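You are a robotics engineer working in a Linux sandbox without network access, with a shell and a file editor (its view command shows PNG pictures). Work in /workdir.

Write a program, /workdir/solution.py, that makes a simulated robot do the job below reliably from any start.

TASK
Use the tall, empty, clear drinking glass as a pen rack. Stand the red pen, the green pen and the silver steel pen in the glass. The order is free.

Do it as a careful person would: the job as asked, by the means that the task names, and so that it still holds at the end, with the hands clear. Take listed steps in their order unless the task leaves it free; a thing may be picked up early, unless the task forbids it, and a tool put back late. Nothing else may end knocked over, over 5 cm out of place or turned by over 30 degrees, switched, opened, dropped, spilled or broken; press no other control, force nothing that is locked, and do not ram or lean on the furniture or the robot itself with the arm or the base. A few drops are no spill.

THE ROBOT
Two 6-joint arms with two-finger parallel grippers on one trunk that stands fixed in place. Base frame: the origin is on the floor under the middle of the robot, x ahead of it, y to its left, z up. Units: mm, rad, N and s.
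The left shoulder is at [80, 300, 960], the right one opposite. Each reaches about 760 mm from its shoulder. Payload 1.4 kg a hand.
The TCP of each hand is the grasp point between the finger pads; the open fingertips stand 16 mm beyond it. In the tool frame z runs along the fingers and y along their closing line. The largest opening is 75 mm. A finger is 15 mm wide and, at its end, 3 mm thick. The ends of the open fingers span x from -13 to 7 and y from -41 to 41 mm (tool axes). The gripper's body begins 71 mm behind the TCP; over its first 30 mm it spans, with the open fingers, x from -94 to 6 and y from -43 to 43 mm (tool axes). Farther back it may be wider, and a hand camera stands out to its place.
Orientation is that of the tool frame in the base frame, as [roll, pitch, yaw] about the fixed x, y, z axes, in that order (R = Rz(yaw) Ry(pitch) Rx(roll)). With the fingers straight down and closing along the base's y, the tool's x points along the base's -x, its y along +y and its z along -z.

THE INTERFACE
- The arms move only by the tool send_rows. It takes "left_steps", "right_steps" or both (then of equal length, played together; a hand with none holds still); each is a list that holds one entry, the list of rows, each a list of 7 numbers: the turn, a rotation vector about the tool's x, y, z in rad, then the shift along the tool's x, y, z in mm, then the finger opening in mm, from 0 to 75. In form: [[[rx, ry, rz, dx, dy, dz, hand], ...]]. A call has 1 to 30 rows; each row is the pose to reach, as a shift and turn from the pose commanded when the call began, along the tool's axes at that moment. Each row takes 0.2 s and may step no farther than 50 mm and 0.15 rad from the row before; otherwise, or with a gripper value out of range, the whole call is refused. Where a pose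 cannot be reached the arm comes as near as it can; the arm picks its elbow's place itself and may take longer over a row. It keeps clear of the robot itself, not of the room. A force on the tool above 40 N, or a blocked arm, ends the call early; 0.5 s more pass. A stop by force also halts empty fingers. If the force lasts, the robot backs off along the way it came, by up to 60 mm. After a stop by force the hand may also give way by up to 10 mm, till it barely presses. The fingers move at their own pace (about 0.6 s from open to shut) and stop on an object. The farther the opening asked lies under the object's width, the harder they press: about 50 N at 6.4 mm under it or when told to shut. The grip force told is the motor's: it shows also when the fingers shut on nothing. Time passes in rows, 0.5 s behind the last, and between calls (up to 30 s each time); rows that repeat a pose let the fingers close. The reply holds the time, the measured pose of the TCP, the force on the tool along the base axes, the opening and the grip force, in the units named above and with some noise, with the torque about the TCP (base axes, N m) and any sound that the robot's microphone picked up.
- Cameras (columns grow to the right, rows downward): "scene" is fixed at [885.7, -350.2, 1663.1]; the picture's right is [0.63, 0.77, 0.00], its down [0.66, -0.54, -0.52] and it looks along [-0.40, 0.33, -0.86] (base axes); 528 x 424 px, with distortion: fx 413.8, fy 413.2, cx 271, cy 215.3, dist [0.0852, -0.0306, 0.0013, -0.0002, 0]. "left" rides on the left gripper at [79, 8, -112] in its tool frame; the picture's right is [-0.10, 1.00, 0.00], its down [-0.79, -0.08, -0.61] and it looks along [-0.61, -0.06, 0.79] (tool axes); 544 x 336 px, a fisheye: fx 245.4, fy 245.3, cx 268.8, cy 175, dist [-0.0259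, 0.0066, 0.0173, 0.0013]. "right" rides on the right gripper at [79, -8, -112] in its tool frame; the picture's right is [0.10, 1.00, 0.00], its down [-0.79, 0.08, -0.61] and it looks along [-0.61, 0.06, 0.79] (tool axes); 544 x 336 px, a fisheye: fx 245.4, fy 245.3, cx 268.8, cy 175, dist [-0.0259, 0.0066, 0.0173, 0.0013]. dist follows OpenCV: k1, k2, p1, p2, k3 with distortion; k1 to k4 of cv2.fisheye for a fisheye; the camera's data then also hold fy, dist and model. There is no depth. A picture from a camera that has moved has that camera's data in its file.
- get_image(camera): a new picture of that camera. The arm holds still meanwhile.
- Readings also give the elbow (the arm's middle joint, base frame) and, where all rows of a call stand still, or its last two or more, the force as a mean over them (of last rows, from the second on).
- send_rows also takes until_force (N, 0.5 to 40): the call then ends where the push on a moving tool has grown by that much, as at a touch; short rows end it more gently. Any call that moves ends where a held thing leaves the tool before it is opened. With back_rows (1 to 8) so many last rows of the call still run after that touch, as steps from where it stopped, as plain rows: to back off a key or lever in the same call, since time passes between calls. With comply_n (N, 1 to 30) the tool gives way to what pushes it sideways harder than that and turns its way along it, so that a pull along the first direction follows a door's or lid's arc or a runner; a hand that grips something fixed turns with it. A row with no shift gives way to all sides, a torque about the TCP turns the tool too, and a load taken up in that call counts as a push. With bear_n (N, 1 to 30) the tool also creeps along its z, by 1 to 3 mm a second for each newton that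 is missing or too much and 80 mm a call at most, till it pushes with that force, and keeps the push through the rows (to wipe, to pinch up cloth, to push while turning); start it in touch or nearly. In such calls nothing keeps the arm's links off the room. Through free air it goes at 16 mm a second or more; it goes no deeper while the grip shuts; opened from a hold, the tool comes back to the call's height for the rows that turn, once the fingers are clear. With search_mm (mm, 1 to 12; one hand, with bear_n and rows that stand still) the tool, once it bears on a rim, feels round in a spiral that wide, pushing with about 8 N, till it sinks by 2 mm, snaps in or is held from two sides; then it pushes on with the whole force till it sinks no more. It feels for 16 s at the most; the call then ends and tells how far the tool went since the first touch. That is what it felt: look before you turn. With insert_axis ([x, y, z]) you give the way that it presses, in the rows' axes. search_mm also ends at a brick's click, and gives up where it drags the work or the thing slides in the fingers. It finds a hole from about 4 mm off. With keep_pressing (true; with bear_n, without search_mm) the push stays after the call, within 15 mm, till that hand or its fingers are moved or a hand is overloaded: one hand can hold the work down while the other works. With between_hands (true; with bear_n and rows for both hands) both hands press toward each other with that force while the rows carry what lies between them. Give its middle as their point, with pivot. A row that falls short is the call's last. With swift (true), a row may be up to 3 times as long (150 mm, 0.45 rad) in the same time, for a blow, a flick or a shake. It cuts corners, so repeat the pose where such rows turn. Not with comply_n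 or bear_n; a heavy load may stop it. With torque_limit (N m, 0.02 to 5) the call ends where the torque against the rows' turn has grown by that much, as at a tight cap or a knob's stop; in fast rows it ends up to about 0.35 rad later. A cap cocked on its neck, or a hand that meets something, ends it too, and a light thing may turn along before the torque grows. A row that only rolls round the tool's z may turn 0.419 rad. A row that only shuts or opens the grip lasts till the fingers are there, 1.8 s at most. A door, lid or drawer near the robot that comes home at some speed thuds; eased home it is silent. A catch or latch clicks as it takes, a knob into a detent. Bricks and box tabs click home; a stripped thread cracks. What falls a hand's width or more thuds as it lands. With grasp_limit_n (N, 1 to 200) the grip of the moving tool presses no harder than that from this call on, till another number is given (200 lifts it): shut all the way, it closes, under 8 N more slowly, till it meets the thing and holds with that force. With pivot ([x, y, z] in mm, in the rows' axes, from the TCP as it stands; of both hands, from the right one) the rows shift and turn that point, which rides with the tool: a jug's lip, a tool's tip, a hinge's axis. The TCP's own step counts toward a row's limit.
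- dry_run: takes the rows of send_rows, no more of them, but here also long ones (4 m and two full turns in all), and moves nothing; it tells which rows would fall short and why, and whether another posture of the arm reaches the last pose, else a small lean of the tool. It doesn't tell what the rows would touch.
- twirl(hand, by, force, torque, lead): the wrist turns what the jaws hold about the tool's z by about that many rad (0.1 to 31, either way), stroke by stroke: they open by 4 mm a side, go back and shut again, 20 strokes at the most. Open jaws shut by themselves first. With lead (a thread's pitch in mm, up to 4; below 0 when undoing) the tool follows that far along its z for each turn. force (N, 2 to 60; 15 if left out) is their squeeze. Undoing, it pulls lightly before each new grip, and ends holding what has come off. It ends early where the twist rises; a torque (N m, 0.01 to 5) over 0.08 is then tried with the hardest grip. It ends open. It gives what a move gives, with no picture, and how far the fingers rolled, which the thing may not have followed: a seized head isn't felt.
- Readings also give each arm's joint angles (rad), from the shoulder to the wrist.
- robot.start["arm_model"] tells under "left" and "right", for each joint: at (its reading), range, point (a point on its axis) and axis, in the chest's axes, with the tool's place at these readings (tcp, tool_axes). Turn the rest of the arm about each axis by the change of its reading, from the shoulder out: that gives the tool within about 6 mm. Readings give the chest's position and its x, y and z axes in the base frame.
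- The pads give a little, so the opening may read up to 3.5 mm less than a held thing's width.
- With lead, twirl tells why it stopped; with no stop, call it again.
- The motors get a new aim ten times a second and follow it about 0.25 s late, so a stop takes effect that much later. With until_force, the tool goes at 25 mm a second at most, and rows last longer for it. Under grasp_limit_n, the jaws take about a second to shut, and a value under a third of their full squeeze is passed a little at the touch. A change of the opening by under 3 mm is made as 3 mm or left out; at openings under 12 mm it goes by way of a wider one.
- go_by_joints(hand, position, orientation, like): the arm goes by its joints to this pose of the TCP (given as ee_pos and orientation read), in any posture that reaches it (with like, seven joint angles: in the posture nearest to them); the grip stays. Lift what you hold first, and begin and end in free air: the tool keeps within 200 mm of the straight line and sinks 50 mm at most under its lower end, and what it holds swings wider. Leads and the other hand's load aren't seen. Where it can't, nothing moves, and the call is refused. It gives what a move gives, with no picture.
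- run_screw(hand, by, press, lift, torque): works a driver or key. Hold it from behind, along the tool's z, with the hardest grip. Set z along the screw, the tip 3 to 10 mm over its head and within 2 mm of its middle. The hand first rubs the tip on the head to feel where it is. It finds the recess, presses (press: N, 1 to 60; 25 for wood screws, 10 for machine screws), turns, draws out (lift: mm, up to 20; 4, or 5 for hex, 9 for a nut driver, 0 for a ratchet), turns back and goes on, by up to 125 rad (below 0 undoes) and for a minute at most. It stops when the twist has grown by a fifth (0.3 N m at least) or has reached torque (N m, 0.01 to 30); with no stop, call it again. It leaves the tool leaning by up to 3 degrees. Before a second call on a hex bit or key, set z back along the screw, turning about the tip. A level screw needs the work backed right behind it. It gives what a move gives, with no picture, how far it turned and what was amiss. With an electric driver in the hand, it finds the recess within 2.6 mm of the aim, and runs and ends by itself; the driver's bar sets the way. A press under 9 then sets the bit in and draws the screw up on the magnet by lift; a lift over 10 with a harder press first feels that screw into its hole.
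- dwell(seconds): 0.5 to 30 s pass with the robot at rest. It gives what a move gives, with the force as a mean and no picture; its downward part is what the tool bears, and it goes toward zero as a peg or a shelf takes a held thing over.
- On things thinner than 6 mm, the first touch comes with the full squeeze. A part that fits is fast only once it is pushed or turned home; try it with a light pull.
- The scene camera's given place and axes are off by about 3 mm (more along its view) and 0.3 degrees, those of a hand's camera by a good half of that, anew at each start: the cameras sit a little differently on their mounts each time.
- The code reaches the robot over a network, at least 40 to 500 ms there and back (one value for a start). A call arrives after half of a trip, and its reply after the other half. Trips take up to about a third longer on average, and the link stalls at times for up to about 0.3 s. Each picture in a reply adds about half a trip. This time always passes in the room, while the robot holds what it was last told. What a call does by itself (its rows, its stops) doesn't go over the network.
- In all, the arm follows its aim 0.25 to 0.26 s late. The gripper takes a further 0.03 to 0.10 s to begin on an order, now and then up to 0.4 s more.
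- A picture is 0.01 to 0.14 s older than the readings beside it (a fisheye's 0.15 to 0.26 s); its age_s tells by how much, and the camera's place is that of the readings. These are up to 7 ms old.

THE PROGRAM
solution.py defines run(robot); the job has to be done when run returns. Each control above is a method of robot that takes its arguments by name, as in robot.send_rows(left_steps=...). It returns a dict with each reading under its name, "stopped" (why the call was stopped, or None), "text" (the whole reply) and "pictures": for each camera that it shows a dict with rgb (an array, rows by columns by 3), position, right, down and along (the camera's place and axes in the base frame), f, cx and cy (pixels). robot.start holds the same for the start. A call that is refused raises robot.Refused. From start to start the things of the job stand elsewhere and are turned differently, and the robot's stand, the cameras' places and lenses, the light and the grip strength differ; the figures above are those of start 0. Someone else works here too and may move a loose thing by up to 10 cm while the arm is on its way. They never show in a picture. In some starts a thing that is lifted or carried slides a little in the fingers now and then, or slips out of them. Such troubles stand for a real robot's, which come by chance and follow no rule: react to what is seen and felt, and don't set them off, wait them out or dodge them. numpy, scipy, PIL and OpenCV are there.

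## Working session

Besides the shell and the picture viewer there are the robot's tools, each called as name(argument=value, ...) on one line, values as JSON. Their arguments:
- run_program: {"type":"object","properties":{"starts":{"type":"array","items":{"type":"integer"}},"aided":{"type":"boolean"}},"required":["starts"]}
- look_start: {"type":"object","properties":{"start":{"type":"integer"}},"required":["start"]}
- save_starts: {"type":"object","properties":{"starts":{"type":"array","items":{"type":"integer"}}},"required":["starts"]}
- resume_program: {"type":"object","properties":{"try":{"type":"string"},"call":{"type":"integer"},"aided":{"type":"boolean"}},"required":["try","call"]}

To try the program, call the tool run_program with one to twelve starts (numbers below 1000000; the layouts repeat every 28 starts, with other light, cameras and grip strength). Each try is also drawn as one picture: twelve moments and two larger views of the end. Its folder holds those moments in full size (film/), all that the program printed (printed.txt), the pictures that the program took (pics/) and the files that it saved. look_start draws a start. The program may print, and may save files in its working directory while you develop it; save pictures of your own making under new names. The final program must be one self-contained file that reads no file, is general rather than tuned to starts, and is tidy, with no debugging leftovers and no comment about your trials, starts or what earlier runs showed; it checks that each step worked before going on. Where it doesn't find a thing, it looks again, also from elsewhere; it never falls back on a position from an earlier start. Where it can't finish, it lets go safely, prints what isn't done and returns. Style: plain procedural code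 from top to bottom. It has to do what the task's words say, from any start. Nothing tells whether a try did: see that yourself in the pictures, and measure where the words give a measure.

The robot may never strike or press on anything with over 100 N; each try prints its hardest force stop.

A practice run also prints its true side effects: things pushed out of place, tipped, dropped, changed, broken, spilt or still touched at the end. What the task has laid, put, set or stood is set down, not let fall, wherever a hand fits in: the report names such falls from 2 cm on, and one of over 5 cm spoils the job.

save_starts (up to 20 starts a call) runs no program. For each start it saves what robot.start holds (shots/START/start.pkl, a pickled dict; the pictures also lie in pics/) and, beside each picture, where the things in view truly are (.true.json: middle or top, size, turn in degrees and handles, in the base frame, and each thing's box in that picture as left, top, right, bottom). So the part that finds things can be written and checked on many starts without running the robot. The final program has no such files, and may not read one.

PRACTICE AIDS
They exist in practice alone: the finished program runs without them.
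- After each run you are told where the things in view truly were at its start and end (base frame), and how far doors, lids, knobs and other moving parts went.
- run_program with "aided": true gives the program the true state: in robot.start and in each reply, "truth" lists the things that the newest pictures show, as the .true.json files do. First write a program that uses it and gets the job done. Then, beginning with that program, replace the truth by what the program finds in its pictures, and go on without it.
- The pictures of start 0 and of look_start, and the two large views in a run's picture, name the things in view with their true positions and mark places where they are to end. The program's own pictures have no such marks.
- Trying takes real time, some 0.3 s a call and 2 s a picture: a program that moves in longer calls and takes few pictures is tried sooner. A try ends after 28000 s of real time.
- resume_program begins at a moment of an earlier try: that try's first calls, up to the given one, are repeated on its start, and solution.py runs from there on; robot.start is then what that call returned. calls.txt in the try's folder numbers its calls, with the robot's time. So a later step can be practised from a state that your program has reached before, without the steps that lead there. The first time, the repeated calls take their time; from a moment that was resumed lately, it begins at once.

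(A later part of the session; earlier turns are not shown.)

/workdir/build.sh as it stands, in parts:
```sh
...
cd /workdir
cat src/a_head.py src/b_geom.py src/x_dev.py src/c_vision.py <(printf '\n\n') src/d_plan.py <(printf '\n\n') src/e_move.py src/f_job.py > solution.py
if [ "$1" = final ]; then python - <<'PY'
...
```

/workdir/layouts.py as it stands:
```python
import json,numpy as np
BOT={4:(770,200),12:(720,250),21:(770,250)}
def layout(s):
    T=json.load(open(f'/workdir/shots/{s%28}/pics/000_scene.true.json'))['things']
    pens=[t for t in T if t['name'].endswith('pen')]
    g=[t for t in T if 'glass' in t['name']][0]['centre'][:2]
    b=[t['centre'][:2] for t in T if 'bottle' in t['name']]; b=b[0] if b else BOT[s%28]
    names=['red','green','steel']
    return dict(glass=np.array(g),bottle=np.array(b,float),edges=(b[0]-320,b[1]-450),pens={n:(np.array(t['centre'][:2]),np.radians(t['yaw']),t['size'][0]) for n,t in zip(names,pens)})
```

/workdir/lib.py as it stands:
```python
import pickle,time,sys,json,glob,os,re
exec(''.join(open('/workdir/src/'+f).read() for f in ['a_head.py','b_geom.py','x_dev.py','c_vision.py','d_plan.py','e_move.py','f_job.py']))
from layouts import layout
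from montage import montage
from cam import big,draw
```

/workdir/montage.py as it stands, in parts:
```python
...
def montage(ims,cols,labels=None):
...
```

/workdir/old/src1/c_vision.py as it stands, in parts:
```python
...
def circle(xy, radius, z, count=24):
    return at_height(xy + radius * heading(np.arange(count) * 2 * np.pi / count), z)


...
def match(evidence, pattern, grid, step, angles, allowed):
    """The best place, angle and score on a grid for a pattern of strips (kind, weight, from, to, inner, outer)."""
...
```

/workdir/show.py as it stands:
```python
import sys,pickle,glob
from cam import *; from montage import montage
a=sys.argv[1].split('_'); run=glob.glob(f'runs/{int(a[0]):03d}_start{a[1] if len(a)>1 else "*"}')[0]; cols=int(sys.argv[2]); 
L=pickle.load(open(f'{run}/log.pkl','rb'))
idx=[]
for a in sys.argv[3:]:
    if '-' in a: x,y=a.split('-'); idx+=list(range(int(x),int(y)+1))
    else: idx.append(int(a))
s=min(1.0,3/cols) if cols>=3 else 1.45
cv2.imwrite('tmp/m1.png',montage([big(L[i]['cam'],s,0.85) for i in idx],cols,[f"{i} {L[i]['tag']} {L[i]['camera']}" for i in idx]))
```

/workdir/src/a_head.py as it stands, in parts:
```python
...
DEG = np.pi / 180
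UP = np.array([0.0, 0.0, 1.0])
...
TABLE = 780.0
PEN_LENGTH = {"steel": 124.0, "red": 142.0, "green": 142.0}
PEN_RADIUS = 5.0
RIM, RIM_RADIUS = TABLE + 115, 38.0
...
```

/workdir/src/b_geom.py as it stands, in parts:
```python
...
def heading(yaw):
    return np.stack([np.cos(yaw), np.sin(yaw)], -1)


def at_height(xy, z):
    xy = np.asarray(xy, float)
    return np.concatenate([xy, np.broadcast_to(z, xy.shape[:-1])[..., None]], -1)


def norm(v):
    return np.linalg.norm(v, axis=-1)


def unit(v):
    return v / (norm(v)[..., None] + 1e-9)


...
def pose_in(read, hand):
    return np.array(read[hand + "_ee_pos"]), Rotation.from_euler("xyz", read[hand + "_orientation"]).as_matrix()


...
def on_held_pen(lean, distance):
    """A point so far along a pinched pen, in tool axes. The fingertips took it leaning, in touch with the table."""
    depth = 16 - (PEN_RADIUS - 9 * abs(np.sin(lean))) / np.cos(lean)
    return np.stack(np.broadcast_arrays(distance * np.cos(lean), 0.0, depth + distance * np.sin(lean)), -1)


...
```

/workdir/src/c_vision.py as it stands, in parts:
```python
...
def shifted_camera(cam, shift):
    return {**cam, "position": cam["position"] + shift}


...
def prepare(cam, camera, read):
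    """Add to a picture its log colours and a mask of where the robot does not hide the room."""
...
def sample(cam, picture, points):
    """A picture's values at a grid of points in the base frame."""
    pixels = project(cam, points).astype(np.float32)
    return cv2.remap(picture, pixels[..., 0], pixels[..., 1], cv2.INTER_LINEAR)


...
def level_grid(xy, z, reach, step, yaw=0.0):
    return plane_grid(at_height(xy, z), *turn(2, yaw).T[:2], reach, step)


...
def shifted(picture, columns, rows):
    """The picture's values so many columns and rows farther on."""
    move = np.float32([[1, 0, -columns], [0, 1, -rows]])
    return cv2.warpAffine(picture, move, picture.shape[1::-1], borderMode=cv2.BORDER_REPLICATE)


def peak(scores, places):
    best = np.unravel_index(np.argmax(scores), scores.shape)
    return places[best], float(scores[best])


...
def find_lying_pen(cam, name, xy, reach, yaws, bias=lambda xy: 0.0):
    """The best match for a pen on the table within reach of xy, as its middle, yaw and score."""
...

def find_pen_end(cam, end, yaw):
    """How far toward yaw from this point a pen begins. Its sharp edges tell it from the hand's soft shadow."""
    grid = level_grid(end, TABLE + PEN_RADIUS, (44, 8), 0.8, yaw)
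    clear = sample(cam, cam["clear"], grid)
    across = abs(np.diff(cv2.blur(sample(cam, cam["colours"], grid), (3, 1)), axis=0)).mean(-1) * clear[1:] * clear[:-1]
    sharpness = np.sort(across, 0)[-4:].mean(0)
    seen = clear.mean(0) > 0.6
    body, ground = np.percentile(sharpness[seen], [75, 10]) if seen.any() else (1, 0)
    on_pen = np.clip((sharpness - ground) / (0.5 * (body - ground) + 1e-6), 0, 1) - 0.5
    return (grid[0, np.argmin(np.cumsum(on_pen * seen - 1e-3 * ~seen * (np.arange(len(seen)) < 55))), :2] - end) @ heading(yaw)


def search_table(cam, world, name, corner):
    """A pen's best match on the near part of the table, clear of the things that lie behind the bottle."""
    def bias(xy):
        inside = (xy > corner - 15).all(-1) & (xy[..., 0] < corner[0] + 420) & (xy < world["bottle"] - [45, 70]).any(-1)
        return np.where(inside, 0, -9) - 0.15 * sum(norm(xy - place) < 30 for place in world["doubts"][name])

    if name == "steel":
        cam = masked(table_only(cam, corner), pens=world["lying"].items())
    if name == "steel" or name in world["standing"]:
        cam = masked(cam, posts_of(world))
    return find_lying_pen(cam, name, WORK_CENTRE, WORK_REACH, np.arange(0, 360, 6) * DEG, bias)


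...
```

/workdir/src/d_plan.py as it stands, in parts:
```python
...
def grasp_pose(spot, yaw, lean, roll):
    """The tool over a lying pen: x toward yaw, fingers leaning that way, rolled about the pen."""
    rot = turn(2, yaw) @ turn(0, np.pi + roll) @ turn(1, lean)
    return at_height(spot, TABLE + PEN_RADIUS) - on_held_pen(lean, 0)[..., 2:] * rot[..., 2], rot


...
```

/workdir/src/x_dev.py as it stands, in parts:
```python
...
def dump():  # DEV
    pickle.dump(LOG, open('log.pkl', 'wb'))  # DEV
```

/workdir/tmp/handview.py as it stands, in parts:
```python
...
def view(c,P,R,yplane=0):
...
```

View /workdir/tmp/m1.png

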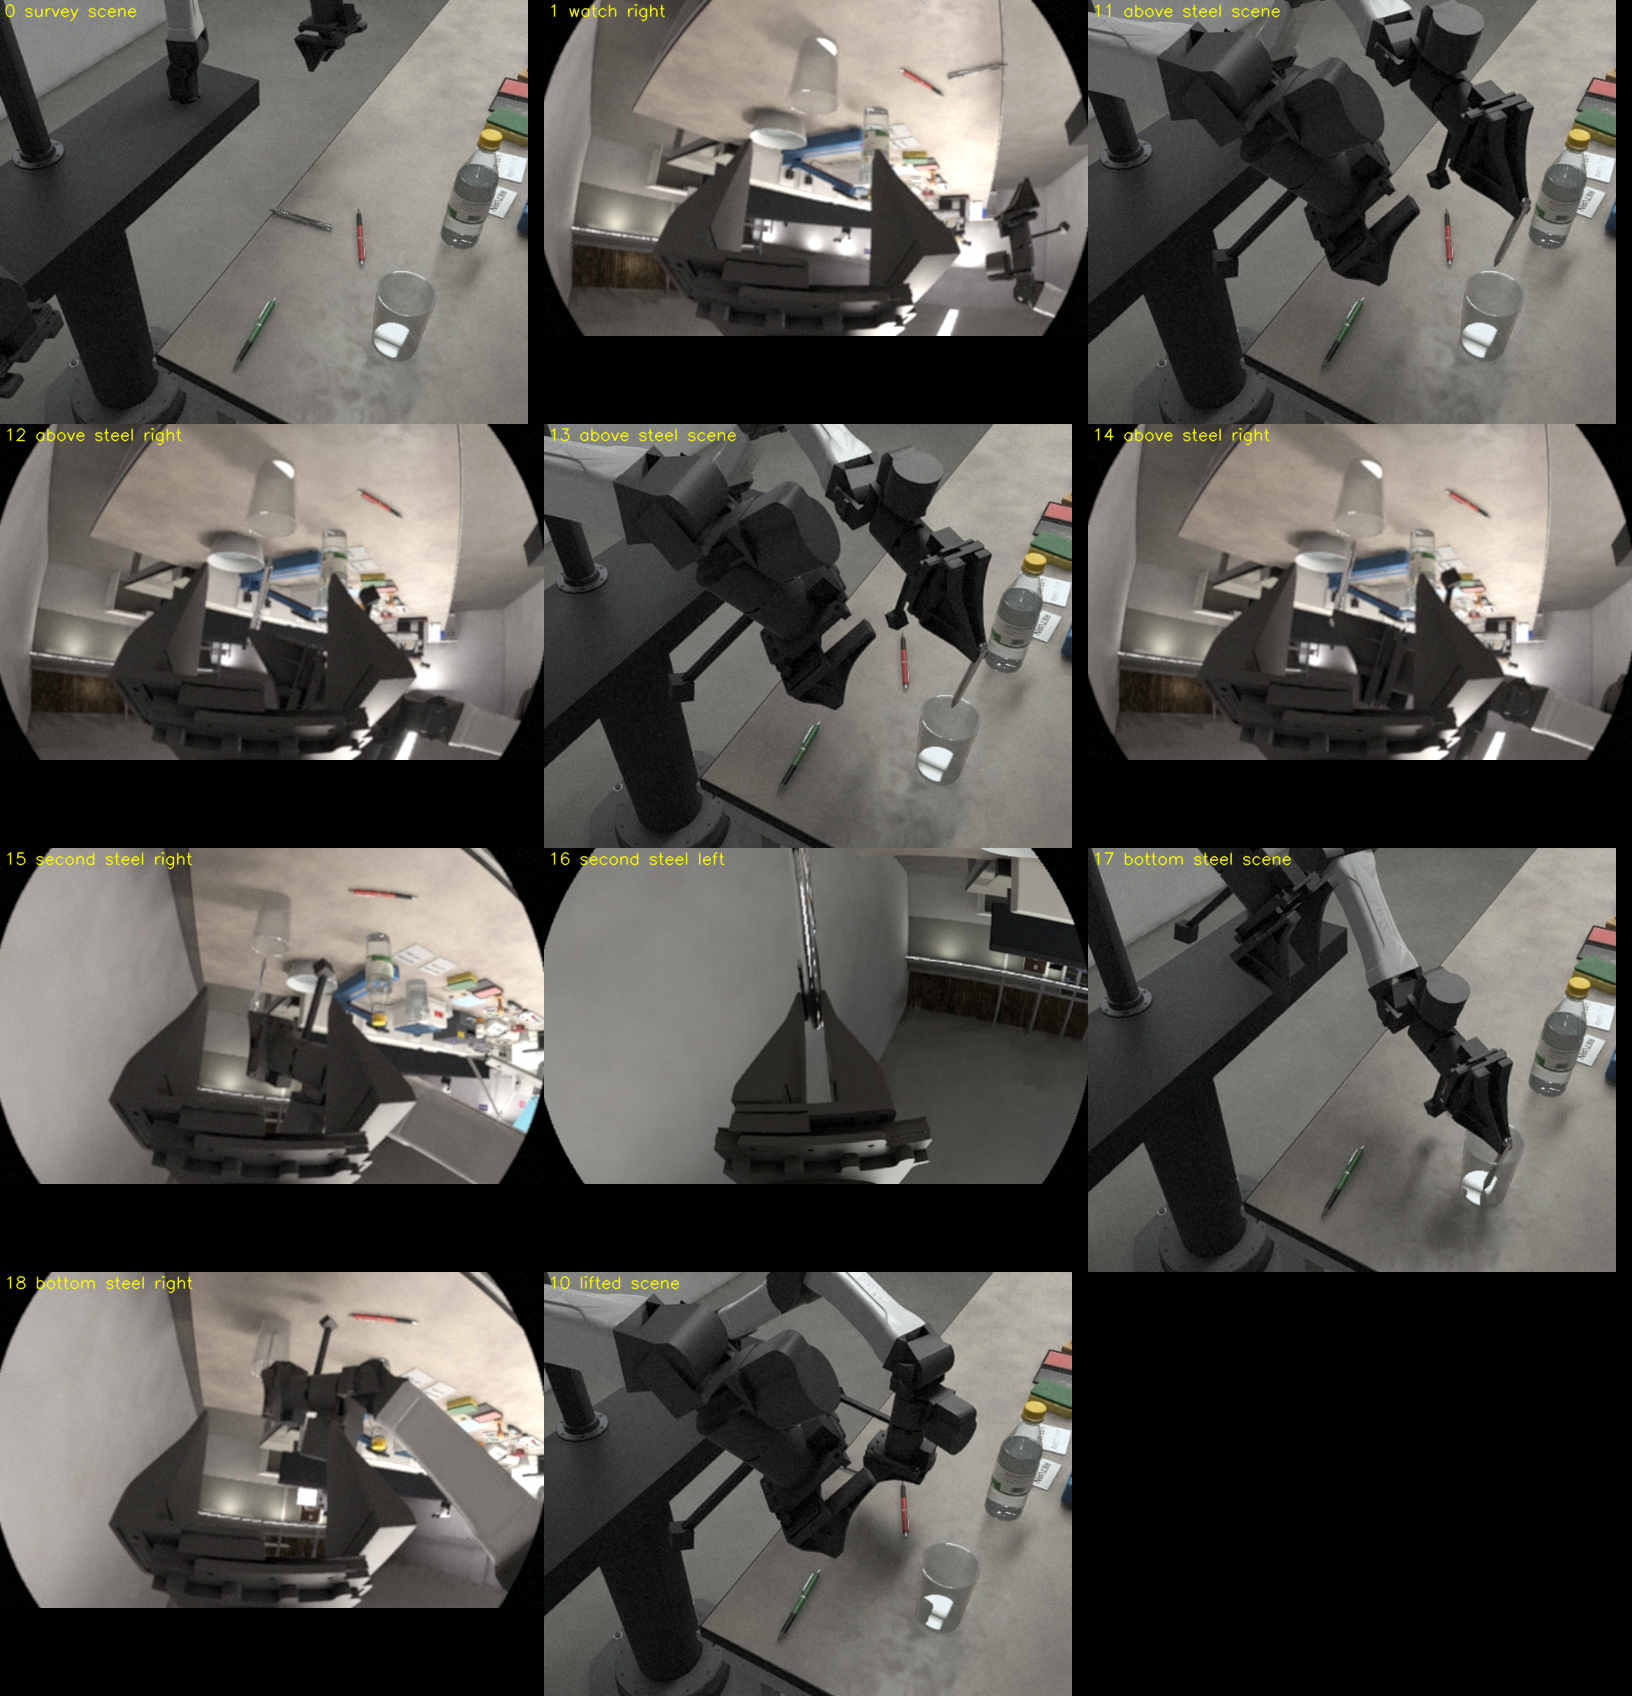

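```bash
cd /workdir && export OMP_NUM_THREADS=1 && cat > tmp/mkset.py <<'EOF'
import sys; sys.path.insert(0,'.')
from lib import *
S=[]
for run in sorted(glob.glob('runs/011_*')):
    L=pickle.load(open(run+'/log.pkl','rb'))
    bs=bw=None; n=0
    for i,e in enumerate(L):
        t=e['tag'].split()
        if t[0]=='survey': bs=i
        if t[0]=='watch': bw=i; n=0
        if t[0]=='above' and e['camera']=='scene' and i+1<len(L) and L[i+1]['tag']==e['tag'] and L[i+1]['camera']!='scene':
            held=[(h,g) for h,g in e['held'].items() if g]
            if not held: continue
            h,g=held[0]; T=(e['truth'] or [])+(L[i+1]['truth'] or [])
            gl=[np.array(t['centre']) for t in T if 'glass' in t['name']]; p=[t for t in T if t['name'].endswith('pen') and t['centre'][2]>900]
            if not p: continue
            pos,rot=pose_in(e['read'],h); tip=pos+rot@on_held_pen(g['lean'],g['ahead']); down=unit(tip-pos-rot@on_held_pen(g['lean'],0))
            mid=tip-down*PEN_LENGTH[g['name']]/2
            w=L[i+1]['world']
            off=np.array(p[0]['centre'])-at_height(gl[0][:2]-w['glass'],0)-mid
            same=norm(L[bw]['cam']['position']-L[i+1]['cam']['position'])
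            n+=1
            print(run[-7:],i,n,g['name'],h,round(g['lean']/DEG),round(g['flip']),'off',off.round(),'raw',(np.array(p[0]['centre'])-mid).round(),'tipz',round(tip[2]-RIM),'moved',round(same,1), 'tilt',p[0]['tilt'],round(np.arcsin(-down[2])/DEG))
            if n<=2: S.append(dict(run=run,i=i,n=n,scene=e,watch=L[i+1],bs=L[bs],bw=L[bw],world=w,grasp=g,hand=h,tip=tip,down=down,off=off,same=same))
pickle.dump(S,open('tmp/held.pkl','wb')); print(len(S))
EOF
python tmp/mkset.py
```

```text
start28 79 1 steel right 15 0 off [-3.  1. -3.] raw [-6.  3. -3.] tipz 54 moved 0.9 tilt 96 83
start28 81 2 steel right 15 0 off [-4.  3. -4.] raw [-7.  4. -4.] tipz 32 moved 0.9 tilt 96 83
start31 5 1 steel left 10 3 off [-9. -9. 10.] raw [-8. -6. 10.] tipz 55 moved 0.9 tilt 85 83
start31 7 2 steel left 10 3 off [-9. -8.  9.] raw [-7. -5.  9.] tipz 13 moved 0.9 tilt 85 84
start31 13 3 steel left 10 3 off [-7. -7.  9.] raw [-6. -4.  9.] tipz 64 moved 290.6 tilt 85 84
start31 15 4 steel left 10 3 off [-9. -8. 10.] raw [-7. -5. 10.] tipz 24 moved 290.8 tilt 86 85
start31 21 5 steel left 10 3 off [-8. -7.  9.] raw [-6. -3.  9.] tipz 64 moved 5.0 tilt 86 84
start31 23 6 steel left 10 3 off [-9. -9. 11.] raw [-8. -6. 11.] tipz 20 moved 5.0 tilt 86 84
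start31 34 1 steel left 10 0 off [ -9. -10.   9.] raw [-7. -6.  9.] tipz 56 moved 1.0 tilt 85 83
start31 36 2 steel left 10 0 off [ -9. -10.  10.] raw [-7. -6. 10.] tipz 24 moved 1.1 tilt 86 84
start31 42 3 steel left 10 0 off [-8. -9.  8.] raw [-6. -4.  8.] tipz 63 moved 285.7 tilt 86 84
start31 44 4 steel left 10 0 off [ -9. -11.  10.] raw [-7. -6. 10.] tipz 26 moved 285.8 tilt 87 85
start31 50 5 steel left 10 0 off [-8. -9.  8.] raw [-6. -5.  8.] tipz 54 moved 2.1 tilt 85 83
start31 52 6 steel left 10 0 off [ -9. -10.   9.] raw [-7. -6.  9.] tipz 26 moved 2.1 tilt 86 84
start31 66 1 steel left 10 0 off [-10. -10.  -2.] raw [-8. -5. -2.] tipz 57 moved 1.5 tilt 85 83
start31 68 2 steel left 10 0 off [-10. -10.  -2.] raw [-9. -6. -2.] tipz 27 moved 1.5 tilt 86 84
start31 74 3 steel left 10 0 off [-10. -10.  -3.] raw [-9. -5. -3.] tipz 64 moved 284.5 tilt 85 84
start31 76 4 steel left 10 0 off [-10. -11.  -2.] raw [-8. -6. -2.] tipz 33 moved 284.6 tilt 86 85
start31 82 5 steel left 10 0 off [-9. -8. -3.] raw [-7. -4. -3.] tipz 54 moved 3.0 tilt 85 83
start31 84 6 steel left 10 0 off [-10. -10.  -1.] raw [-9. -5. -1.] tipz 32 moved 3.0 tilt 86 85
start31 98 1 steel left 10 0 off [-11. -11.  -1.] raw [-9. -6. -1.] tipz 61 moved 1.0 tilt 85 84
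start31 100 2 steel left 10 0 off [-12. -10.  -1.] raw [-10.  -5.  -1.] tipz 27 moved 1.0 tilt 85 84
start31 106 3 steel left 10 0 off [-10.  -8.  -2.] raw [-8. -3. -2.] tipz 63 moved 286.1 tilt 84 83
start31 108 4 steel left 10 0 off [-11. -10.  -1.] raw [-9. -5. -1.] tipz 35 moved 286.2 tilt 85 84
start31 114 5 steel left 10 0 off [-10.  -8.  -2.] raw [-8. -3. -2.] tipz 55 moved 1.1 tilt 84 83
start31 116 6 steel left 10 0 off [-12. -11.  -1.] raw [-10.  -6.  -1.] tipz 36 moved 1.0 tilt 85 85
start31 127 1 steel left 10 0 off [-10. -11.   6.] raw [-8. -7.  6.] tipz 55 moved 1.3 tilt 85 83
start31 129 2 steel left 10 0 off [-10. -11.   5.] raw [-8. -6.  5.] tipz 20 moved 1.4 tilt 85 84
start31 135 3 steel left 10 0 off [-8. -9.  4.] raw [-6. -5.  4.] tipz 63 moved 284.6 tilt 85 84
start31 137 4 steel left 10 0 off [-10. -11.   6.] raw [-8. -6.  6.] tipz 23 moved 284.7 tilt 86 84
start31 143 5 steel left 10 0 off [-8. -9.  5.] raw [-6. -5.  5.] tipz 64 moved 1.1 tilt 86 84
start31 145 6 steel left 10 0 off [-10. -11.   6.] raw [-8. -7.  6.] tipz 25 moved 1.1 tilt 86 84
start31 156 1 steel left 10 0 off [-9. -9.  7.] raw [-8. -5.  7.] tipz 56 moved 0.4 tilt 84 83
start31 158 2 steel left 10 0 off [-10. -11.   7.] raw [-8. -6.  7.] tipz 16 moved 0.5 tilt 85 84
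start31 164 3 steel left 10 0 off [-8. -9.  7.] raw [-7. -4.  7.] tipz 64 moved 285.9 tilt 84 84
start31 166 4 steel left 10 0 off [-10. -11.   7.] raw [-9. -6.  7.] tipz 25 moved 286.0 tilt 85 84
start31 172 5 steel left 10 0 off [-9. -8.  7.] raw [-8. -4.  7.] tipz 62 moved 0.7 tilt 84 84
start31 174 6 steel left 10 0 off [-10. -10.   7.] raw [-9. -6.  7.] tipz 24 moved 0.8 tilt 85 84
start31 197 1 steel left 10 0 off [-11. -10.  -9.] raw [-10.  -5.  -9.] tipz 57 moved 1.2 tilt 85 84
start31 199 2 steel left 10 0 off [-11.  -9.  -8.] raw [-10.  -5.  -8.] tipz 43 moved 1.2 tilt 85 84
start31 205 3 steel left 10 0 off [-10.  -7.  -9.] raw [-8. -2. -9.] tipz 64 moved 272.8 tilt 84 84
start31 207 4 steel left 10 0 off [-11. -10.  -9.] raw [-9. -5. -9.] tipz 39 moved 272.8 tilt 85 84
start31 213 5 steel left 10 0 off [-10.  -7. -10.] raw [ -8.  -2. -10.] tipz 62 moved 4.3 tilt 84 84
start31 215 6 steel left 10 0 off [-11. -10.  -9.] raw [-10.  -5.  -9.] tipz 43 moved 4.2 tilt 85 85
start31 228 1 steel left 10 0 off [ -9. -10.  12.] raw [-8. -5. 12.] tipz 56 moved 1.2 tilt 84 83
start31 230 2 steel left 10 0 off [-10.  -9.  11.] raw [-8. -5. 11.] tipz 9 moved 1.2 tilt 84 83
start31 236 3 steel left 10 0 off [-8. -8. 11.] raw [-7. -3. 11.] tipz 60 moved 286.3 tilt 84 83
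start31 238 4 steel left 10 0 off [-10.  -9.  12.] raw [-9. -5. 12.] tipz 23 moved 286.4 tilt 85 84
start31 244 5 steel left 10 0 off [-8. -8. 12.] raw [-6. -3. 12.] tipz 64 moved 2.2 tilt 85 84
start31 246 6 steel left 10 0 off [-10. -10.  12.] raw [-8. -5. 12.] tipz 20 moved 2.3 tilt 86 85
start31 259 1 steel left 10 3 off [ -6. -11.   2.] raw [-5. -7.  2.] tipz 56 moved 1.5 tilt 89 83
start31 261 2 steel left 10 3 off [ -6. -11.   2.] raw [-5. -7.  2.] tipz 27 moved 1.6 tilt 90 84
start31 267 3 steel left 10 3 off [-5. -8.  1.] raw [-4. -4.  1.] tipz 62 moved 286.3 tilt 90 84
start31 269 4 steel left 10 3 off [ -6. -10.   2.] raw [-5. -6.  2.] tipz 30 moved 286.5 tilt 91 84
start31 275 5 steel left 10 3 off [-5. -9.  1.] raw [-4. -5.  1.] tipz 59 moved 4.7 tilt 89 83
start31 277 6 steel left 10 3 off [ -6. -10.   2.] raw [-5. -6.  2.] tipz 33 moved 4.6 tilt 91 85
start31 289 1 steel left 10 3 off [  2. -13. -10.] raw [  4.  -9. -10.] tipz 54 moved 1.4 tilt 98 83
start31 291 2 steel left 10 3 off [  1. -15.  -9.] raw [  2. -11.  -9.] tipz 37 moved 1.4 tilt 98 83
start31 297 3 steel left 10 3 off [  3. -13.  -9.] raw [ 5. -9. -9.] tipz 63 moved 290.4 tilt 100 84
start31 299 4 steel left 10 3 off [  2. -16. -10.] raw [  3. -12. -10.] tipz 32 moved 290.4 tilt 100 83
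start31 305 5 steel left 10 3 off [  3. -13.  -8.] raw [ 5. -9. -8.] tipz 67 moved 4.9 tilt 101 85
start31 307 6 steel left 10 3 off [  1. -16.  -9.] raw [  3. -12.  -9.] tipz 27 moved 5.2 tilt 100 84
start31 320 1 steel left 10 3 off [-4. -6. -1.] raw [-2. -2. -1.] tipz 60 moved 0.9 tilt 92 84
start31 322 2 steel left 10 3 off [-5. -9.  0.] raw [-3. -5.  0.] tipz 24 moved 0.9 tilt 92 84
start31 328 3 steel left 10 3 off [-4. -6. -1.] raw [-2. -2. -1.] tipz 61 moved 285.0 tilt 91 83
start31 330 4 steel left 10 3 off [-5. -9. -0.] raw [-4. -5. -0.] tipz 34 moved 285.1 tilt 92 85
start31 336 5 steel left 10 3 off [-4. -6. -2.] raw [-2. -2. -2.] tipz 54 moved 3.0 tilt 92 83
start31 338 6 steel left 10 3 off [-5. -7. -0.] raw [-3. -3. -0.] tipz 34 moved 3.1 tilt 93 84
start31 351 1 steel left 10 0 off [-3. -9. 10.] raw [-2. -5. 10.] tipz 55 moved 0.7 tilt 90 83
start31 353 2 steel left 10 0 off [ -5. -12.   9.] raw [-3. -8.  9.] tipz 12 moved 0.7 tilt 90 83
start31 359 3 steel left 10 0 off [ -4. -10.   8.] raw [-3. -6.  8.] tipz 65 moved 286.6 tilt 90 84
start31 361 4 steel left 10 0 off [ -6. -12.  11.] raw [-4. -8. 11.] tipz 22 moved 286.6 tilt 91 85
start31 367 5 steel left 10 0 off [ -3. -10.  10.] raw [-2. -6. 10.] tipz 59 moved 1.7 tilt 90 83
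start31 369 6 steel left 10 0 off [ -5. -11.  11.] raw [-4. -7. 11.] tipz 25 moved 1.7 tilt 91 84
start37 66 1 steel left 10 3 off [  4.   5. -17.] raw [  6.   2. -17.] tipz 55 moved 1.4 tilt 83 83
start37 68 2 steel left 10 3 off [  5.   6. -18.] raw [  7.   3. -18.] tipz 47 moved 1.4 tilt 83 83
start37 80 1 red left 30 3 off [  4.   1. -11.] raw [  6.  -2. -11.] tipz 56 moved 1.6 tilt 99 83
start37 82 2 red left 30 3 off [  3.   2. -11.] raw [  5.  -1. -11.] tipz 32 moved 1.7 tilt 99 83
start40 5 1 steel left 10 3 off [ 1.  2. -6.] raw [-3. -2. -6.] tipz 57 moved 0.9 tilt 84 83
start40 7 2 steel left 10 3 off [ 3.  3. -6.] raw [-1. -0. -6.] tipz 36 moved 1.0 tilt 85 84
start40 13 3 steel left 10 3 off [ 1.  2. -6.] raw [-3. -2. -6.] tipz 55 moved 376.3 tilt 84 83
start40 15 4 steel left 10 3 off [ 2.  4. -5.] raw [-2.  0. -5.] tipz 37 moved 376.4 tilt 86 84
start40 21 5 steel left 10 3 off [ 2.  2. -7.] raw [-2. -2. -7.] tipz 53 moved 36.1 tilt 84 83
start40 23 6 steel left 10 3 off [ 3.  2. -5.] raw [-1. -1. -5.] tipz 36 moved 36.0 tilt 85 84
start40 34 1 steel left 10 0 off [-1.  2. -1.] raw [-4. -1. -1.] tipz 54 moved 1.0 tilt 84 83
start40 36 2 steel left 10 0 off [-0.  3. -1.] raw [-3. -0. -1.] tipz 26 moved 1.1 tilt 85 84
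start40 42 3 steel left 10 0 off [-0.  3. -2.] raw [-3. -1. -2.] tipz 63 moved 356.3 tilt 85 84
start40 44 4 steel left 10 0 off [ 0.  4. -1.] raw [-2.  0. -1.] tipz 31 moved 356.3 tilt 86 84
start40 50 5 steel left 10 0 off [-1.  2. -2.] raw [-4. -1. -2.] tipz 62 moved 2.3 tilt 85 84
start40 52 6 steel left 10 0 off [-0.  2. -1.] raw [-3. -1. -1.] tipz 32 moved 2.3 tilt 86 84
start40 63 1 steel left 10 3 off [-1.  4. -4.] raw [-4.  1. -4.] tipz 55 moved 0.8 tilt 84 83
start40 65 2 steel left 10 3 off [-0.  5. -5.] raw [-3.  1. -5.] tipz 31 moved 0.8 tilt 85 84
start40 71 3 steel left 10 3 off [-1.  1. -6.] raw [-4. -2. -6.] tipz 55 moved 354.2 tilt 84 83
start40 73 4 steel left 10 3 off [-1.  1. -4.] raw [-4. -2. -4.] tipz 37 moved 354.3 tilt 86 85
start40 79 5 steel left 10 3 off [-1.  2. -5.] raw [-4. -2. -5.] tipz 56 moved 1.0 tilt 84 83
start40 81 6 steel left 10 3 off [-0.  4. -4.] raw [-3.  1. -4.] tipz 37 moved 1.0 tilt 85 84
start40 92 1 steel left 10 0 off [-1.  3.  0.] raw [-3. -1.  0.] tipz 54 moved 0.9 tilt 84 83
start40 94 2 steel left 10 0 off [-0.  5. -0.] raw [-3.  1. -0.] tipz 21 moved 0.9 tilt 85 84
start40 100 3 steel left 10 0 off [-1.  2. -1.] raw [-4. -2. -1.] tipz 56 moved 354.6 tilt 84 83
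start40 102 4 steel left 10 0 off [-1.  3. -0.] raw [-4. -1. -0.] tipz 32 moved 354.6 tilt 86 84
start40 108 5 steel left 10 0 off [-1.  2. -2.] raw [-3. -2. -2.] tipz 64 moved 1.0 tilt 85 84
start40 110 6 steel left 10 0 off [-1.  3.  0.] raw [-3. -1.  0.] tipz 30 moved 1.1 tilt 85 84
start40 125 1 steel left 10 0 off [ 2.  4. -6.] raw [-2.  0. -6.] tipz 61 moved 0.9 tilt 85 84
start40 127 2 steel left 10 0 off [ 2.  5. -6.] raw [-2.  2. -6.] tipz 35 moved 0.9 tilt 86 84
start40 133 3 steel left 10 0 off [ 0.  2. -7.] raw [-4. -2. -7.] tipz 55 moved 355.7 tilt 84 83
start40 135 4 steel left 10 0 off [ 1.  4. -5.] raw [-3.  0. -5.] tipz 37 moved 355.7 tilt 86 84
start40 141 5 steel left 10 0 off [ 0.  1. -7.] raw [-4. -2. -7.] tipz 57 moved 5.7 tilt 84 83
start40 143 6 steel left 10 0 off [ 0.  2. -7.] raw [-4. -1. -7.] tipz 36 moved 5.7 tilt 85 84
start40 156 1 steel left 10 0 off [ -4.   4. -22.] raw [ -6.   0. -22.] tipz 55 moved 0.9 tilt 84 83
start40 158 2 steel left 10 0 off [ -3.   4. -22.] raw [ -5.   0. -22.] tipz 49 moved 0.9 tilt 84 83
start40 164 3 steel left 10 0 off [ -3.   3. -24.] raw [ -5.  -1. -24.] tipz 64 moved 355.9 tilt 84 84
start40 166 4 steel left 10 0 off [ -2.   4. -22.] raw [ -5.   1. -22.] tipz 51 moved 355.9 tilt 85 84
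start40 172 5 steel left 10 0 off [ -3.   3. -23.] raw [ -5.  -0. -23.] tipz 56 moved 2.7 tilt 84 83
start40 174 6 steel left 10 0 off [ -3.   4. -23.] raw [ -5.   1. -23.] tipz 51 moved 2.7 tilt 85 84
start40 189 1 steel left 10 0 off [ -2.   3. -11.] raw [ -4.  -0. -11.] tipz 58 moved 0.6 tilt 84 83
start40 191 2 steel left 10 0 off [ -1.   5. -11.] raw [ -3.   1. -11.] tipz 36 moved 0.6 tilt 85 84
start40 197 3 steel left 10 0 off [ -2.   1. -11.] raw [ -4.  -2. -11.] tipz 56 moved 355.9 tilt 84 83
start40 199 4 steel left 10 0 off [ -2.   2. -11.] raw [ -4.  -2. -11.] tipz 41 moved 356.0 tilt 86 84
start40 205 5 steel left 10 0 off [ -2.   3. -12.] raw [ -5.  -1. -12.] tipz 62 moved 6.4 tilt 85 84
start40 207 6 steel left 10 0 off [ -2.   3. -11.] raw [ -4.  -0. -11.] tipz 41 moved 6.4 tilt 85 84
start40 218 1 steel left 10 0 off [-2.  2. -6.] raw [-4. -2. -6.] tipz 55 moved 1.6 tilt 83 83
start40 220 2 steel left 10 0 off [-1.  2. -5.] raw [-4. -1. -5.] tipz 30 moved 1.8 tilt 84 84
start40 226 3 steel left 10 0 off [-2.  3. -8.] raw [-5. -1. -8.] tipz 63 moved 310.3 tilt 84 84
start40 228 4 steel left 10 0 off [-2.  4. -6.] raw [-4.  0. -6.] tipz 36 moved 310.4 tilt 85 84
start40 234 5 steel left 10 0 off [-2.  3. -6.] raw [-4. -1. -6.] tipz 65 moved 84.6 tilt 84 84
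start40 236 6 steel left 10 0 off [-1.  4. -5.] raw [-4.  0. -5.] tipz 34 moved 84.6 tilt 85 84
start40 247 1 steel left 10 0 off [-3.  2. -6.] raw [-5. -2. -6.] tipz 55 moved 1.3 tilt 84 83
start40 249 2 steel left 10 0 off [-2.  2. -6.] raw [-4. -2. -6.] tipz 33 moved 1.3 tilt 85 84
start40 255 3 steel left 10 0 off [-1.  2. -6.] raw [-4. -2. -6.] tipz 63 moved 310.4 tilt 84 84
start40 257 4 steel left 10 0 off [-1.  5. -5.] raw [-4.  2. -5.] tipz 34 moved 310.4 tilt 85 84
start40 263 5 steel left 10 0 off [-2.  2. -6.] raw [-5. -1. -6.] tipz 56 moved 83.4 tilt 83 83
start40 265 6 steel left 10 0 off [-2.  2. -6.] raw [-4. -2. -6.] tipz 39 moved 83.4 tilt 85 84
start40 277 1 steel left 10 0 off [ -3.   3. -17.] raw [ -5.  -0. -17.] tipz 57 moved 1.3 tilt 84 83
start40 279 2 steel left 10 0 off [ -2.   3. -17.] raw [ -5.  -0. -17.] tipz 43 moved 1.3 tilt 84 83
start40 285 3 steel left 10 0 off [ -3.   3. -18.] raw [ -5.  -0. -18.] tipz 55 moved 355.0 tilt 84 83
start40 287 4 steel left 10 0 off [ -2.   5. -18.] raw [ -4.   1. -18.] tipz 45 moved 354.9 tilt 84 83
start40 293 5 steel left 10 0 off [ -2.   3. -18.] raw [ -4.  -0. -18.] tipz 57 moved 1.7 tilt 84 83
start40 295 6 steel left 10 0 off [ -1.   6. -17.] raw [ -3.   2. -17.] tipz 46 moved 1.7 tilt 85 84
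start40 307 1 steel left 10 0 off [-3.  3. -9.] raw [-6. -1. -9.] tipz 56 moved 1.1 tilt 84 83
start40 309 2 steel left 10 0 off [ -3.   3. -10.] raw [ -5.  -1. -10.] tipz 42 moved 1.2 tilt 85 84
start40 315 3 steel left 10 0 off [ -3.   2. -11.] raw [ -5.  -1. -11.] tipz 55 moved 354.8 tilt 84 83
start40 317 4 steel left 10 0 off [ -3.   2. -10.] raw [ -6.  -1. -10.] tipz 44 moved 354.9 tilt 85 84
start40 323 5 steel left 10 0 off [ -3.   3. -10.] raw [ -5.  -0. -10.] tipz 54 moved 3.0 tilt 84 83
start40 325 6 steel left 10 0 off [-2.  4. -9.] raw [-4.  1. -9.] tipz 44 moved 2.9 tilt 85 85
start40 336 1 steel left 10 3 off [-1.  3. -4.] raw [-3. -1. -4.] tipz 55 moved 0.9 tilt 85 83
start40 338 2 steel left 10 3 off [-0.  4. -4.] raw [-3.  1. -4.] tipz 29 moved 0.9 tilt 85 84
start40 344 3 steel left 10 3 off [-0.  2. -5.] raw [-3. -2. -5.] tipz 63 moved 354.9 tilt 85 84
start40 346 4 steel left 10 3 off [-1.  2. -4.] raw [-3. -2. -4.] tipz 32 moved 354.9 tilt 86 84
start40 352 5 steel left 10 3 off [-1.  1. -4.] raw [-4. -2. -4.] tipz 54 moved 0.8 tilt 84 83
start40 354 6 steel left 10 3 off [-1.  2. -4.] raw [-3. -1. -4.] tipz 37 moved 0.8 tilt 86 84
start40 365 1 steel left 10 0 off [-1.  2. -1.] raw [-5. -1. -1.] tipz 57 moved 1.1 tilt 84 83
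start40 367 2 steel left 10 0 off [1. 3. 0.] raw [-3. -1.  0.] tipz 26 moved 1.1 tilt 85 84
start40 373 3 steel left 10 0 off [ 0.  2. -1.] raw [-4. -1. -1.] tipz 54 moved 354.0 tilt 83 83
start40 375 4 steel left 10 0 off [ 1.  3. -1.] raw [-3. -1. -1.] tipz 33 moved 354.1 tilt 85 84
start40 381 5 steel left 10 0 off [-0.  2. -1.] raw [-4. -2. -1.] tipz 55 moved 2.3 tilt 83 83
start40 383 6 steel left 10 0 off [0. 4. 0.] raw [-4.  0.  0.] tipz 32 moved 2.0 tilt 85 84
start43 11 1 steel left 5 3 off [-5. -1. -5.] raw [-6.  1. -5.] tipz 54 moved 0.8 tilt 82 83
start43 13 2 steel left 5 3 off [-6. -3. -4.] raw [-7. -1. -4.] tipz 29 moved 0.8 tilt 81 82
start43 19 3 steel left 5 3 off [-6. -2. -5.] raw [-7.  0. -5.] tipz 55 moved 277.6 tilt 82 83
start43 21 4 steel left 5 3 off [-6. -5. -4.] raw [-7. -3. -4.] tipz 38 moved 277.6 tilt 84 85
start43 27 5 steel left 5 3 off [-5. -1. -6.] raw [-6.  1. -6.] tipz 62 moved 51.7 tilt 82 83
start43 29 6 steel left 5 3 off [-6. -3. -4.] raw [-7. -1. -4.] tipz 38 moved 51.8 tilt 84 85
start43 42 1 steel left 10 0 off [ -8.  -7. -15.] raw [ -9.  -5. -15.] tipz 59 moved 1.0 tilt 82 83
start43 44 2 steel left 10 0 off [ -8.  -9. -15.] raw [ -9.  -7. -15.] tipz 38 moved 1.0 tilt 82 83
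start43 57 1 red left 25 3 off [ -3. -10. -10.] raw [ -4.  -7. -10.] tipz 57 moved 1.4 tilt 99 83
start43 59 2 red left 25 3 off [ -3. -10. -11.] raw [ -4.  -7. -11.] tipz 30 moved 1.5 tilt 99 83
start43 70 1 green right 15 3 off [  5. -10. -17.] raw [  4.  -7. -17.] tipz 56 moved 1.1 tilt 93 83
start43 72 2 green right 15 3 off [  6. -10. -17.] raw [  5.  -7. -17.] tipz 47 moved 1.2 tilt 93 82
start49 11 1 steel left 15 0 off [-18.  -5.  21.] raw [-16.  -3.  21.] tipz 55 moved 1.0 tilt 104 83
start49 13 2 steel left 15 0 off [-18.  -7.  21.] raw [-16.  -6.  21.] tipz 8 moved 1.0 tilt 104 83
start49 28 1 red left 15 3 off [-20.  -8.  24.] raw [-18.  -7.  24.] tipz 58 moved 0.7 tilt 101 77
start49 30 2 red left 15 3 off [-21.  -8.  25.] raw [-19.  -6.  25.] tipz 2 moved 0.8 tilt 101 77
start49 44 1 green left 15 3 off [-21.  -8.  27.] raw [-19.  -6.  27.] tipz 62 moved 0.7 tilt 104 77
start49 46 2 green left 15 3 off [-21.  -6.  28.] raw [-19.  -4.  28.] tipz -4 moved 0.7 tilt 105 76
70
```

```bash
cd /workdir && export OMP_NUM_THREADS=1 && cat tmp/endview.py && python show.py 11_43 3 2 3 4 5 8 9 37 38 40
```

```text
import sys; sys.path.insert(0,'.')
from lib import *
ims=[];lab=[]
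for a in sys.argv[1:]:
    run,idx=a.split(':'); L=pickle.load(open(f'runs/{run}/log.pkl','rb'))
    ids=[i for i,e in enumerate(L) if re.match('hover|touch',e['tag']) and e['camera']!='scene'][:int(idx[1:])] if idx[0]=='n' else map(int,idx.split(','))
    for i in ids:
        e=L[i]; cam=prepare(e['cam'],e['camera'],e['read']); name=e['tag'].split()[1]; pen=e['world']['lying'][name]
        pos,rot=pose_in(e['read'],e['camera']); lean=-np.arcsin(-rot[2,0])*-1
        if e['tag'].startswith('touch'): cam=shifted_camera(cam,(grasp_pose(pos[:2],0,np.arcsin(rot[2,0]),0)[0][2]-pos[2])*UP)
        seen=find_lying_pen(cam,name,pen['xy'],45,pen['yaw']+np.arange(-24,25,6)*DEG)
        flip=0 if heading(seen['yaw'])@rot[:2,0]>0 else np.pi; yaw=seen['yaw']+flip
        end=seen['xy']-heading(yaw)*PEN_LENGTH[name]/2
        d=find_pen_end(cam,end,yaw)
        grid=level_grid(end,785,(50,22),0.4,yaw); raw=sample(cam,cam['rgb'],grid)[...,::-1].copy(); raw=(255*(raw/255.)**0.7).astype(np.uint8); raw[sample(cam,cam['clear'],grid)==0,0]=160
        c=raw.shape[1]//2; raw[:30,c]=(255,0,255); raw[-40:,int(c+d/0.4)]=(0,255,255); raw[:40,int(c+d/0.4)]=(0,255,255)
        t=(pos+rot[:,2]*11)[:2]-end; cv2.circle(raw,(int(c+t@heading(yaw)/0.4),raw.shape[0]-10),3,(0,255,0),-1)
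        ims.append(raw); lab.append(f"{run[-2:]} {i} {e['tag'][0]} l{np.arcsin(rot[2,0])/DEG:.0f} {d:.0f}")
cv2.imwrite('tmp/m1.png',montage(ims,6,lab))
```

View /workdir/tmp/m1.png

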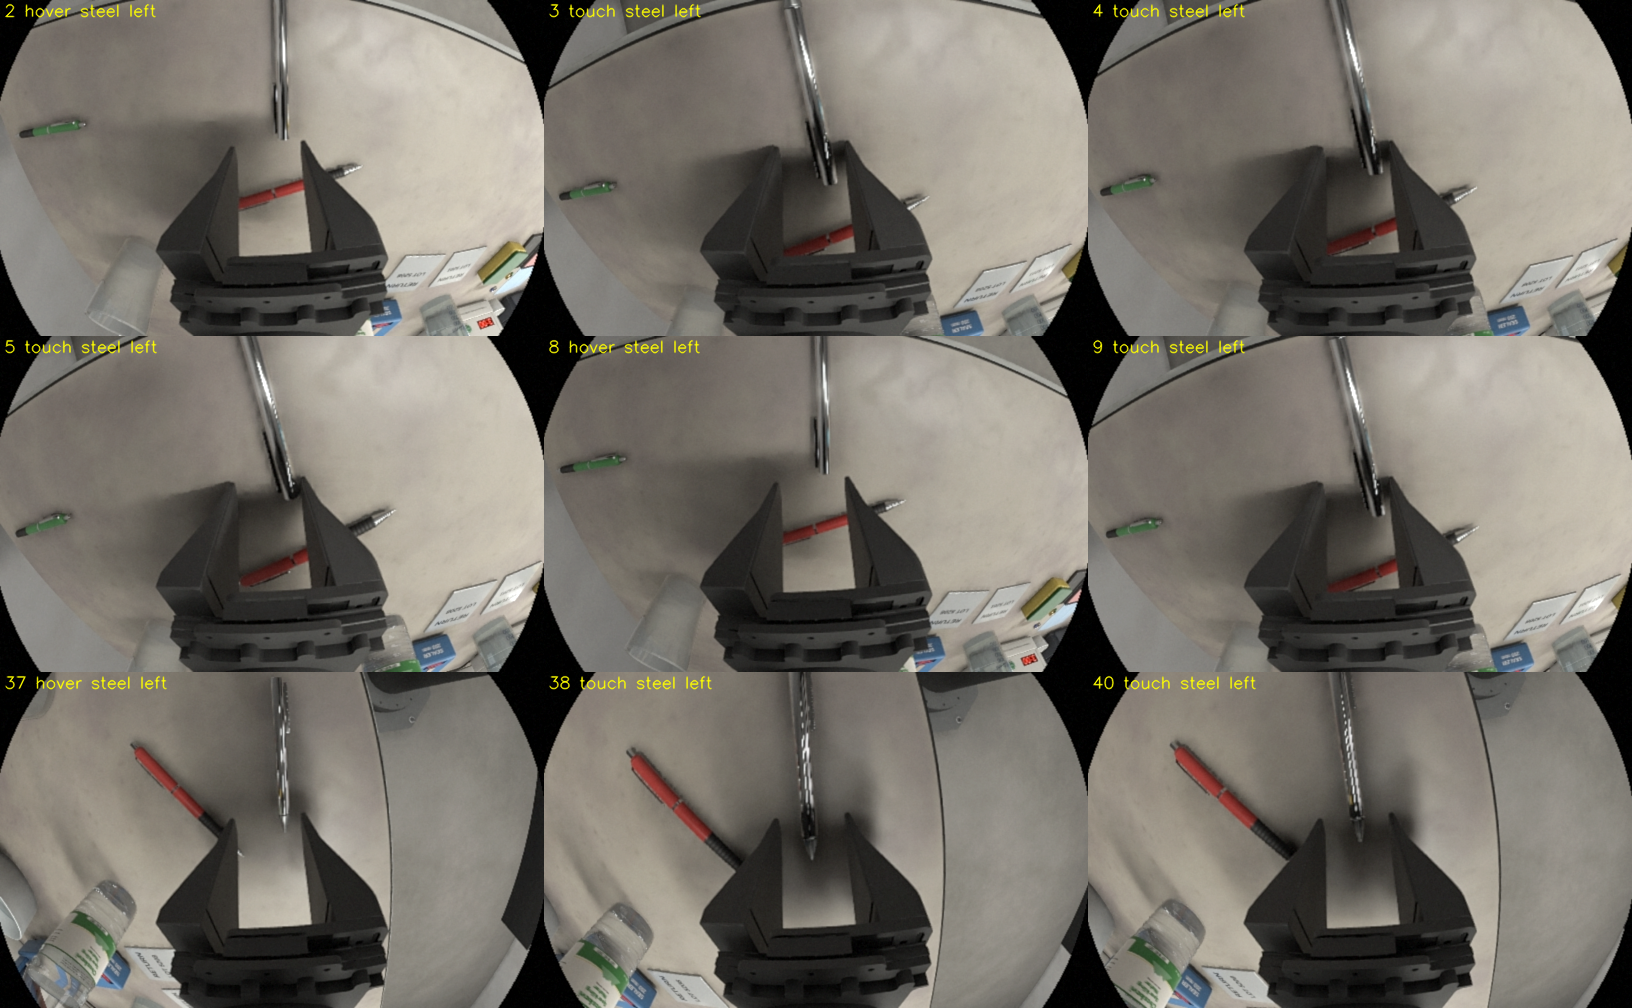

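```bash
cd /workdir && export OMP_NUM_THREADS=1 && python - <<'EOF'
import re
s=open('src/c_vision.py').read()
a=s.index('def find_pen_end'); b=s.index('def search_table')
s=s[:a]+'''def edges_across(cam, xy, reach, yaw):
    """A fine grid on a lying pen's level, how sharply the colour changes there across yaw, and what is in view."""
    grid = level_grid(xy, TABLE + PEN_RADIUS, reach, 0.8, yaw)
    clear = cv2.erode(sample(cam, cam["clear"], grid), np.ones((3, 1), np.uint8))
    colours = cv2.blur(sample(cam, cam["colours"], grid), (5, 1))
    return grid[..., :2], abs(shifted(colours, 0, 0.5) - shifted(colours, 0, -0.5)).mean(-1) * clear, clear


def trace_pen(cam, name, pen):
    """Set a pen's line sideways and in yaw by its two sharp edges, which tell it from the hand's soft shadow."""
    best = {"score": -np.inf}
    for swing in np.arange(-16, 17) * DEG:
        grid, sharpness, clear = edges_across(cam, pen["xy"], (PEN_LENGTH[name] / 2 - 10, 36), pen["yaw"] + swing)
        edge = cv2.dilate(np.tanh((sharpness / 0.05)**2), np.ones((5, 1), np.uint8))
        both = np.minimum(shifted(edge, 0, 5.5), shifted(edge, 0, -5.5))
        both = cv2.GaussianBlur(both, (1, 7), 1.5)
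        scores = both.sum(1) / np.maximum(clear.sum(1), 60) - 0.5 * swing**2
        xy, score = peak(scores - 0.1 * np.linspace(-1, 1, len(grid))**2, grid.mean(1))
        if score > best["score"]:
            best = {"xy": xy, "yaw": pen["yaw"] + swing, "score": score}
    return best


def find_pen_end(cam, end, yaw):
    """How far toward yaw from this point a pen begins."""
    grid, sharpness, clear = edges_across(cam, end, (44, 8), yaw)
    sharpness, seen = np.sort(sharpness, 0)[-4:].mean(0), clear.mean(0) > 0.6
    body, ground = np.percentile(sharpness[seen], [80, 10]) if seen.any() else (1, 0)
    on_pen = np.clip((sharpness - ground) / (0.5 * (body - ground) + 1e-6), 0, 1) - 0.5
    along = (grid.mean(0) - end) @ heading(yaw)
    return along[np.argmin(np.cumsum(np.where(seen, on_pen, 1e-3 * along)))] + 2


'''+s[b:]
open('src/c_vision.py','w').write(s)
EOF
cat > tmp/traceview.py <<'EOF'
import sys; sys.path.insert(0,'.')
from lib import *
ims=[];lab=[]
for a in sys.argv[1:]:
    run,idx=a.split(':'); L=pickle.load(open(glob.glob(f'runs/*{run}/log.pkl')[0],'rb'))
    ids=[i for i,e in enumerate(L) if re.match('hover|touch',e['tag']) and e['camera']!='scene'][:int(idx[1:])] if idx[0]=='n' else map(int,idx.split(','))
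    for i in ids:
        e=L[i]; cam=prepare(e['cam'],e['camera'],e['read']); name=e['tag'].split()[1]; pen=e['world']['lying'][name]
        pos,rot=pose_in(e['read'],e['camera']); lean=np.arcsin(rot[2,0])
        if e['tag'].startswith('touch'): cam=shifted_camera(cam,(grasp_pose(pos[:2],0,lean,0)[0][2]-pos[2])*UP); seen=pen
        else: seen=find_lying_pen(cam,name,pen['xy'],45,pen['yaw']+np.arange(-24,25,6)*DEG)
        tr=trace_pen(cam,name,seen)
        flip=0 if heading(tr['yaw'])@rot[:2,0]>0 else np.pi; yaw=tr['yaw']+flip
        end=tr['xy']-heading(yaw)*PEN_LENGTH[name]/2
        d=find_pen_end(cam,end,yaw)
        grid=level_grid(end+heading(yaw)*45,785,(90,20),0.5,yaw); raw=sample(cam,cam['rgb'],grid)[...,::-1].copy(); raw=(255*(raw/255.)**0.7).astype(np.uint8); raw[sample(cam,cam['clear'],grid)==0,0]=160
        c=90; r=raw.shape[0]//2; raw[:15,c]=(255,0,255); x=int(np.clip(c+d/0.5,0,360)); raw[-25:,x]=(0,255,255); raw[:25,x]=(0,255,255); raw[r-14,::6]=raw[r+14,::6]=(0,255,0)
        t=(pos+rot[:,2]*11)[:2]-end; cv2.circle(raw,(int(c+t@heading(yaw)/0.5),raw.shape[0]-5),3,(0,255,0),-1)
        ims.append(np.vstack([np.zeros((20,raw.shape[1],3),np.uint8),raw])); lab.append(f"{run[-2:]} {i} {e['tag'][0]} l{lean/DEG:.0f} d{d:.0f} s{tr['score']:.2f} y{(tr['yaw']-seen['yaw'])/DEG:.0f} b{norm(tr['xy']-seen['xy']):.0f}")
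cv2.imwrite('tmp/m1.png',montage(ims,5,lab))
EOF
python tmp/traceview.py 011_start28:n10 011_start31:n6 011_start34:n10 011_start37:n12 011_start40:n6 011_start43:n14 011_start46:n10 011_start49:n17
```

```text
(no output)
```

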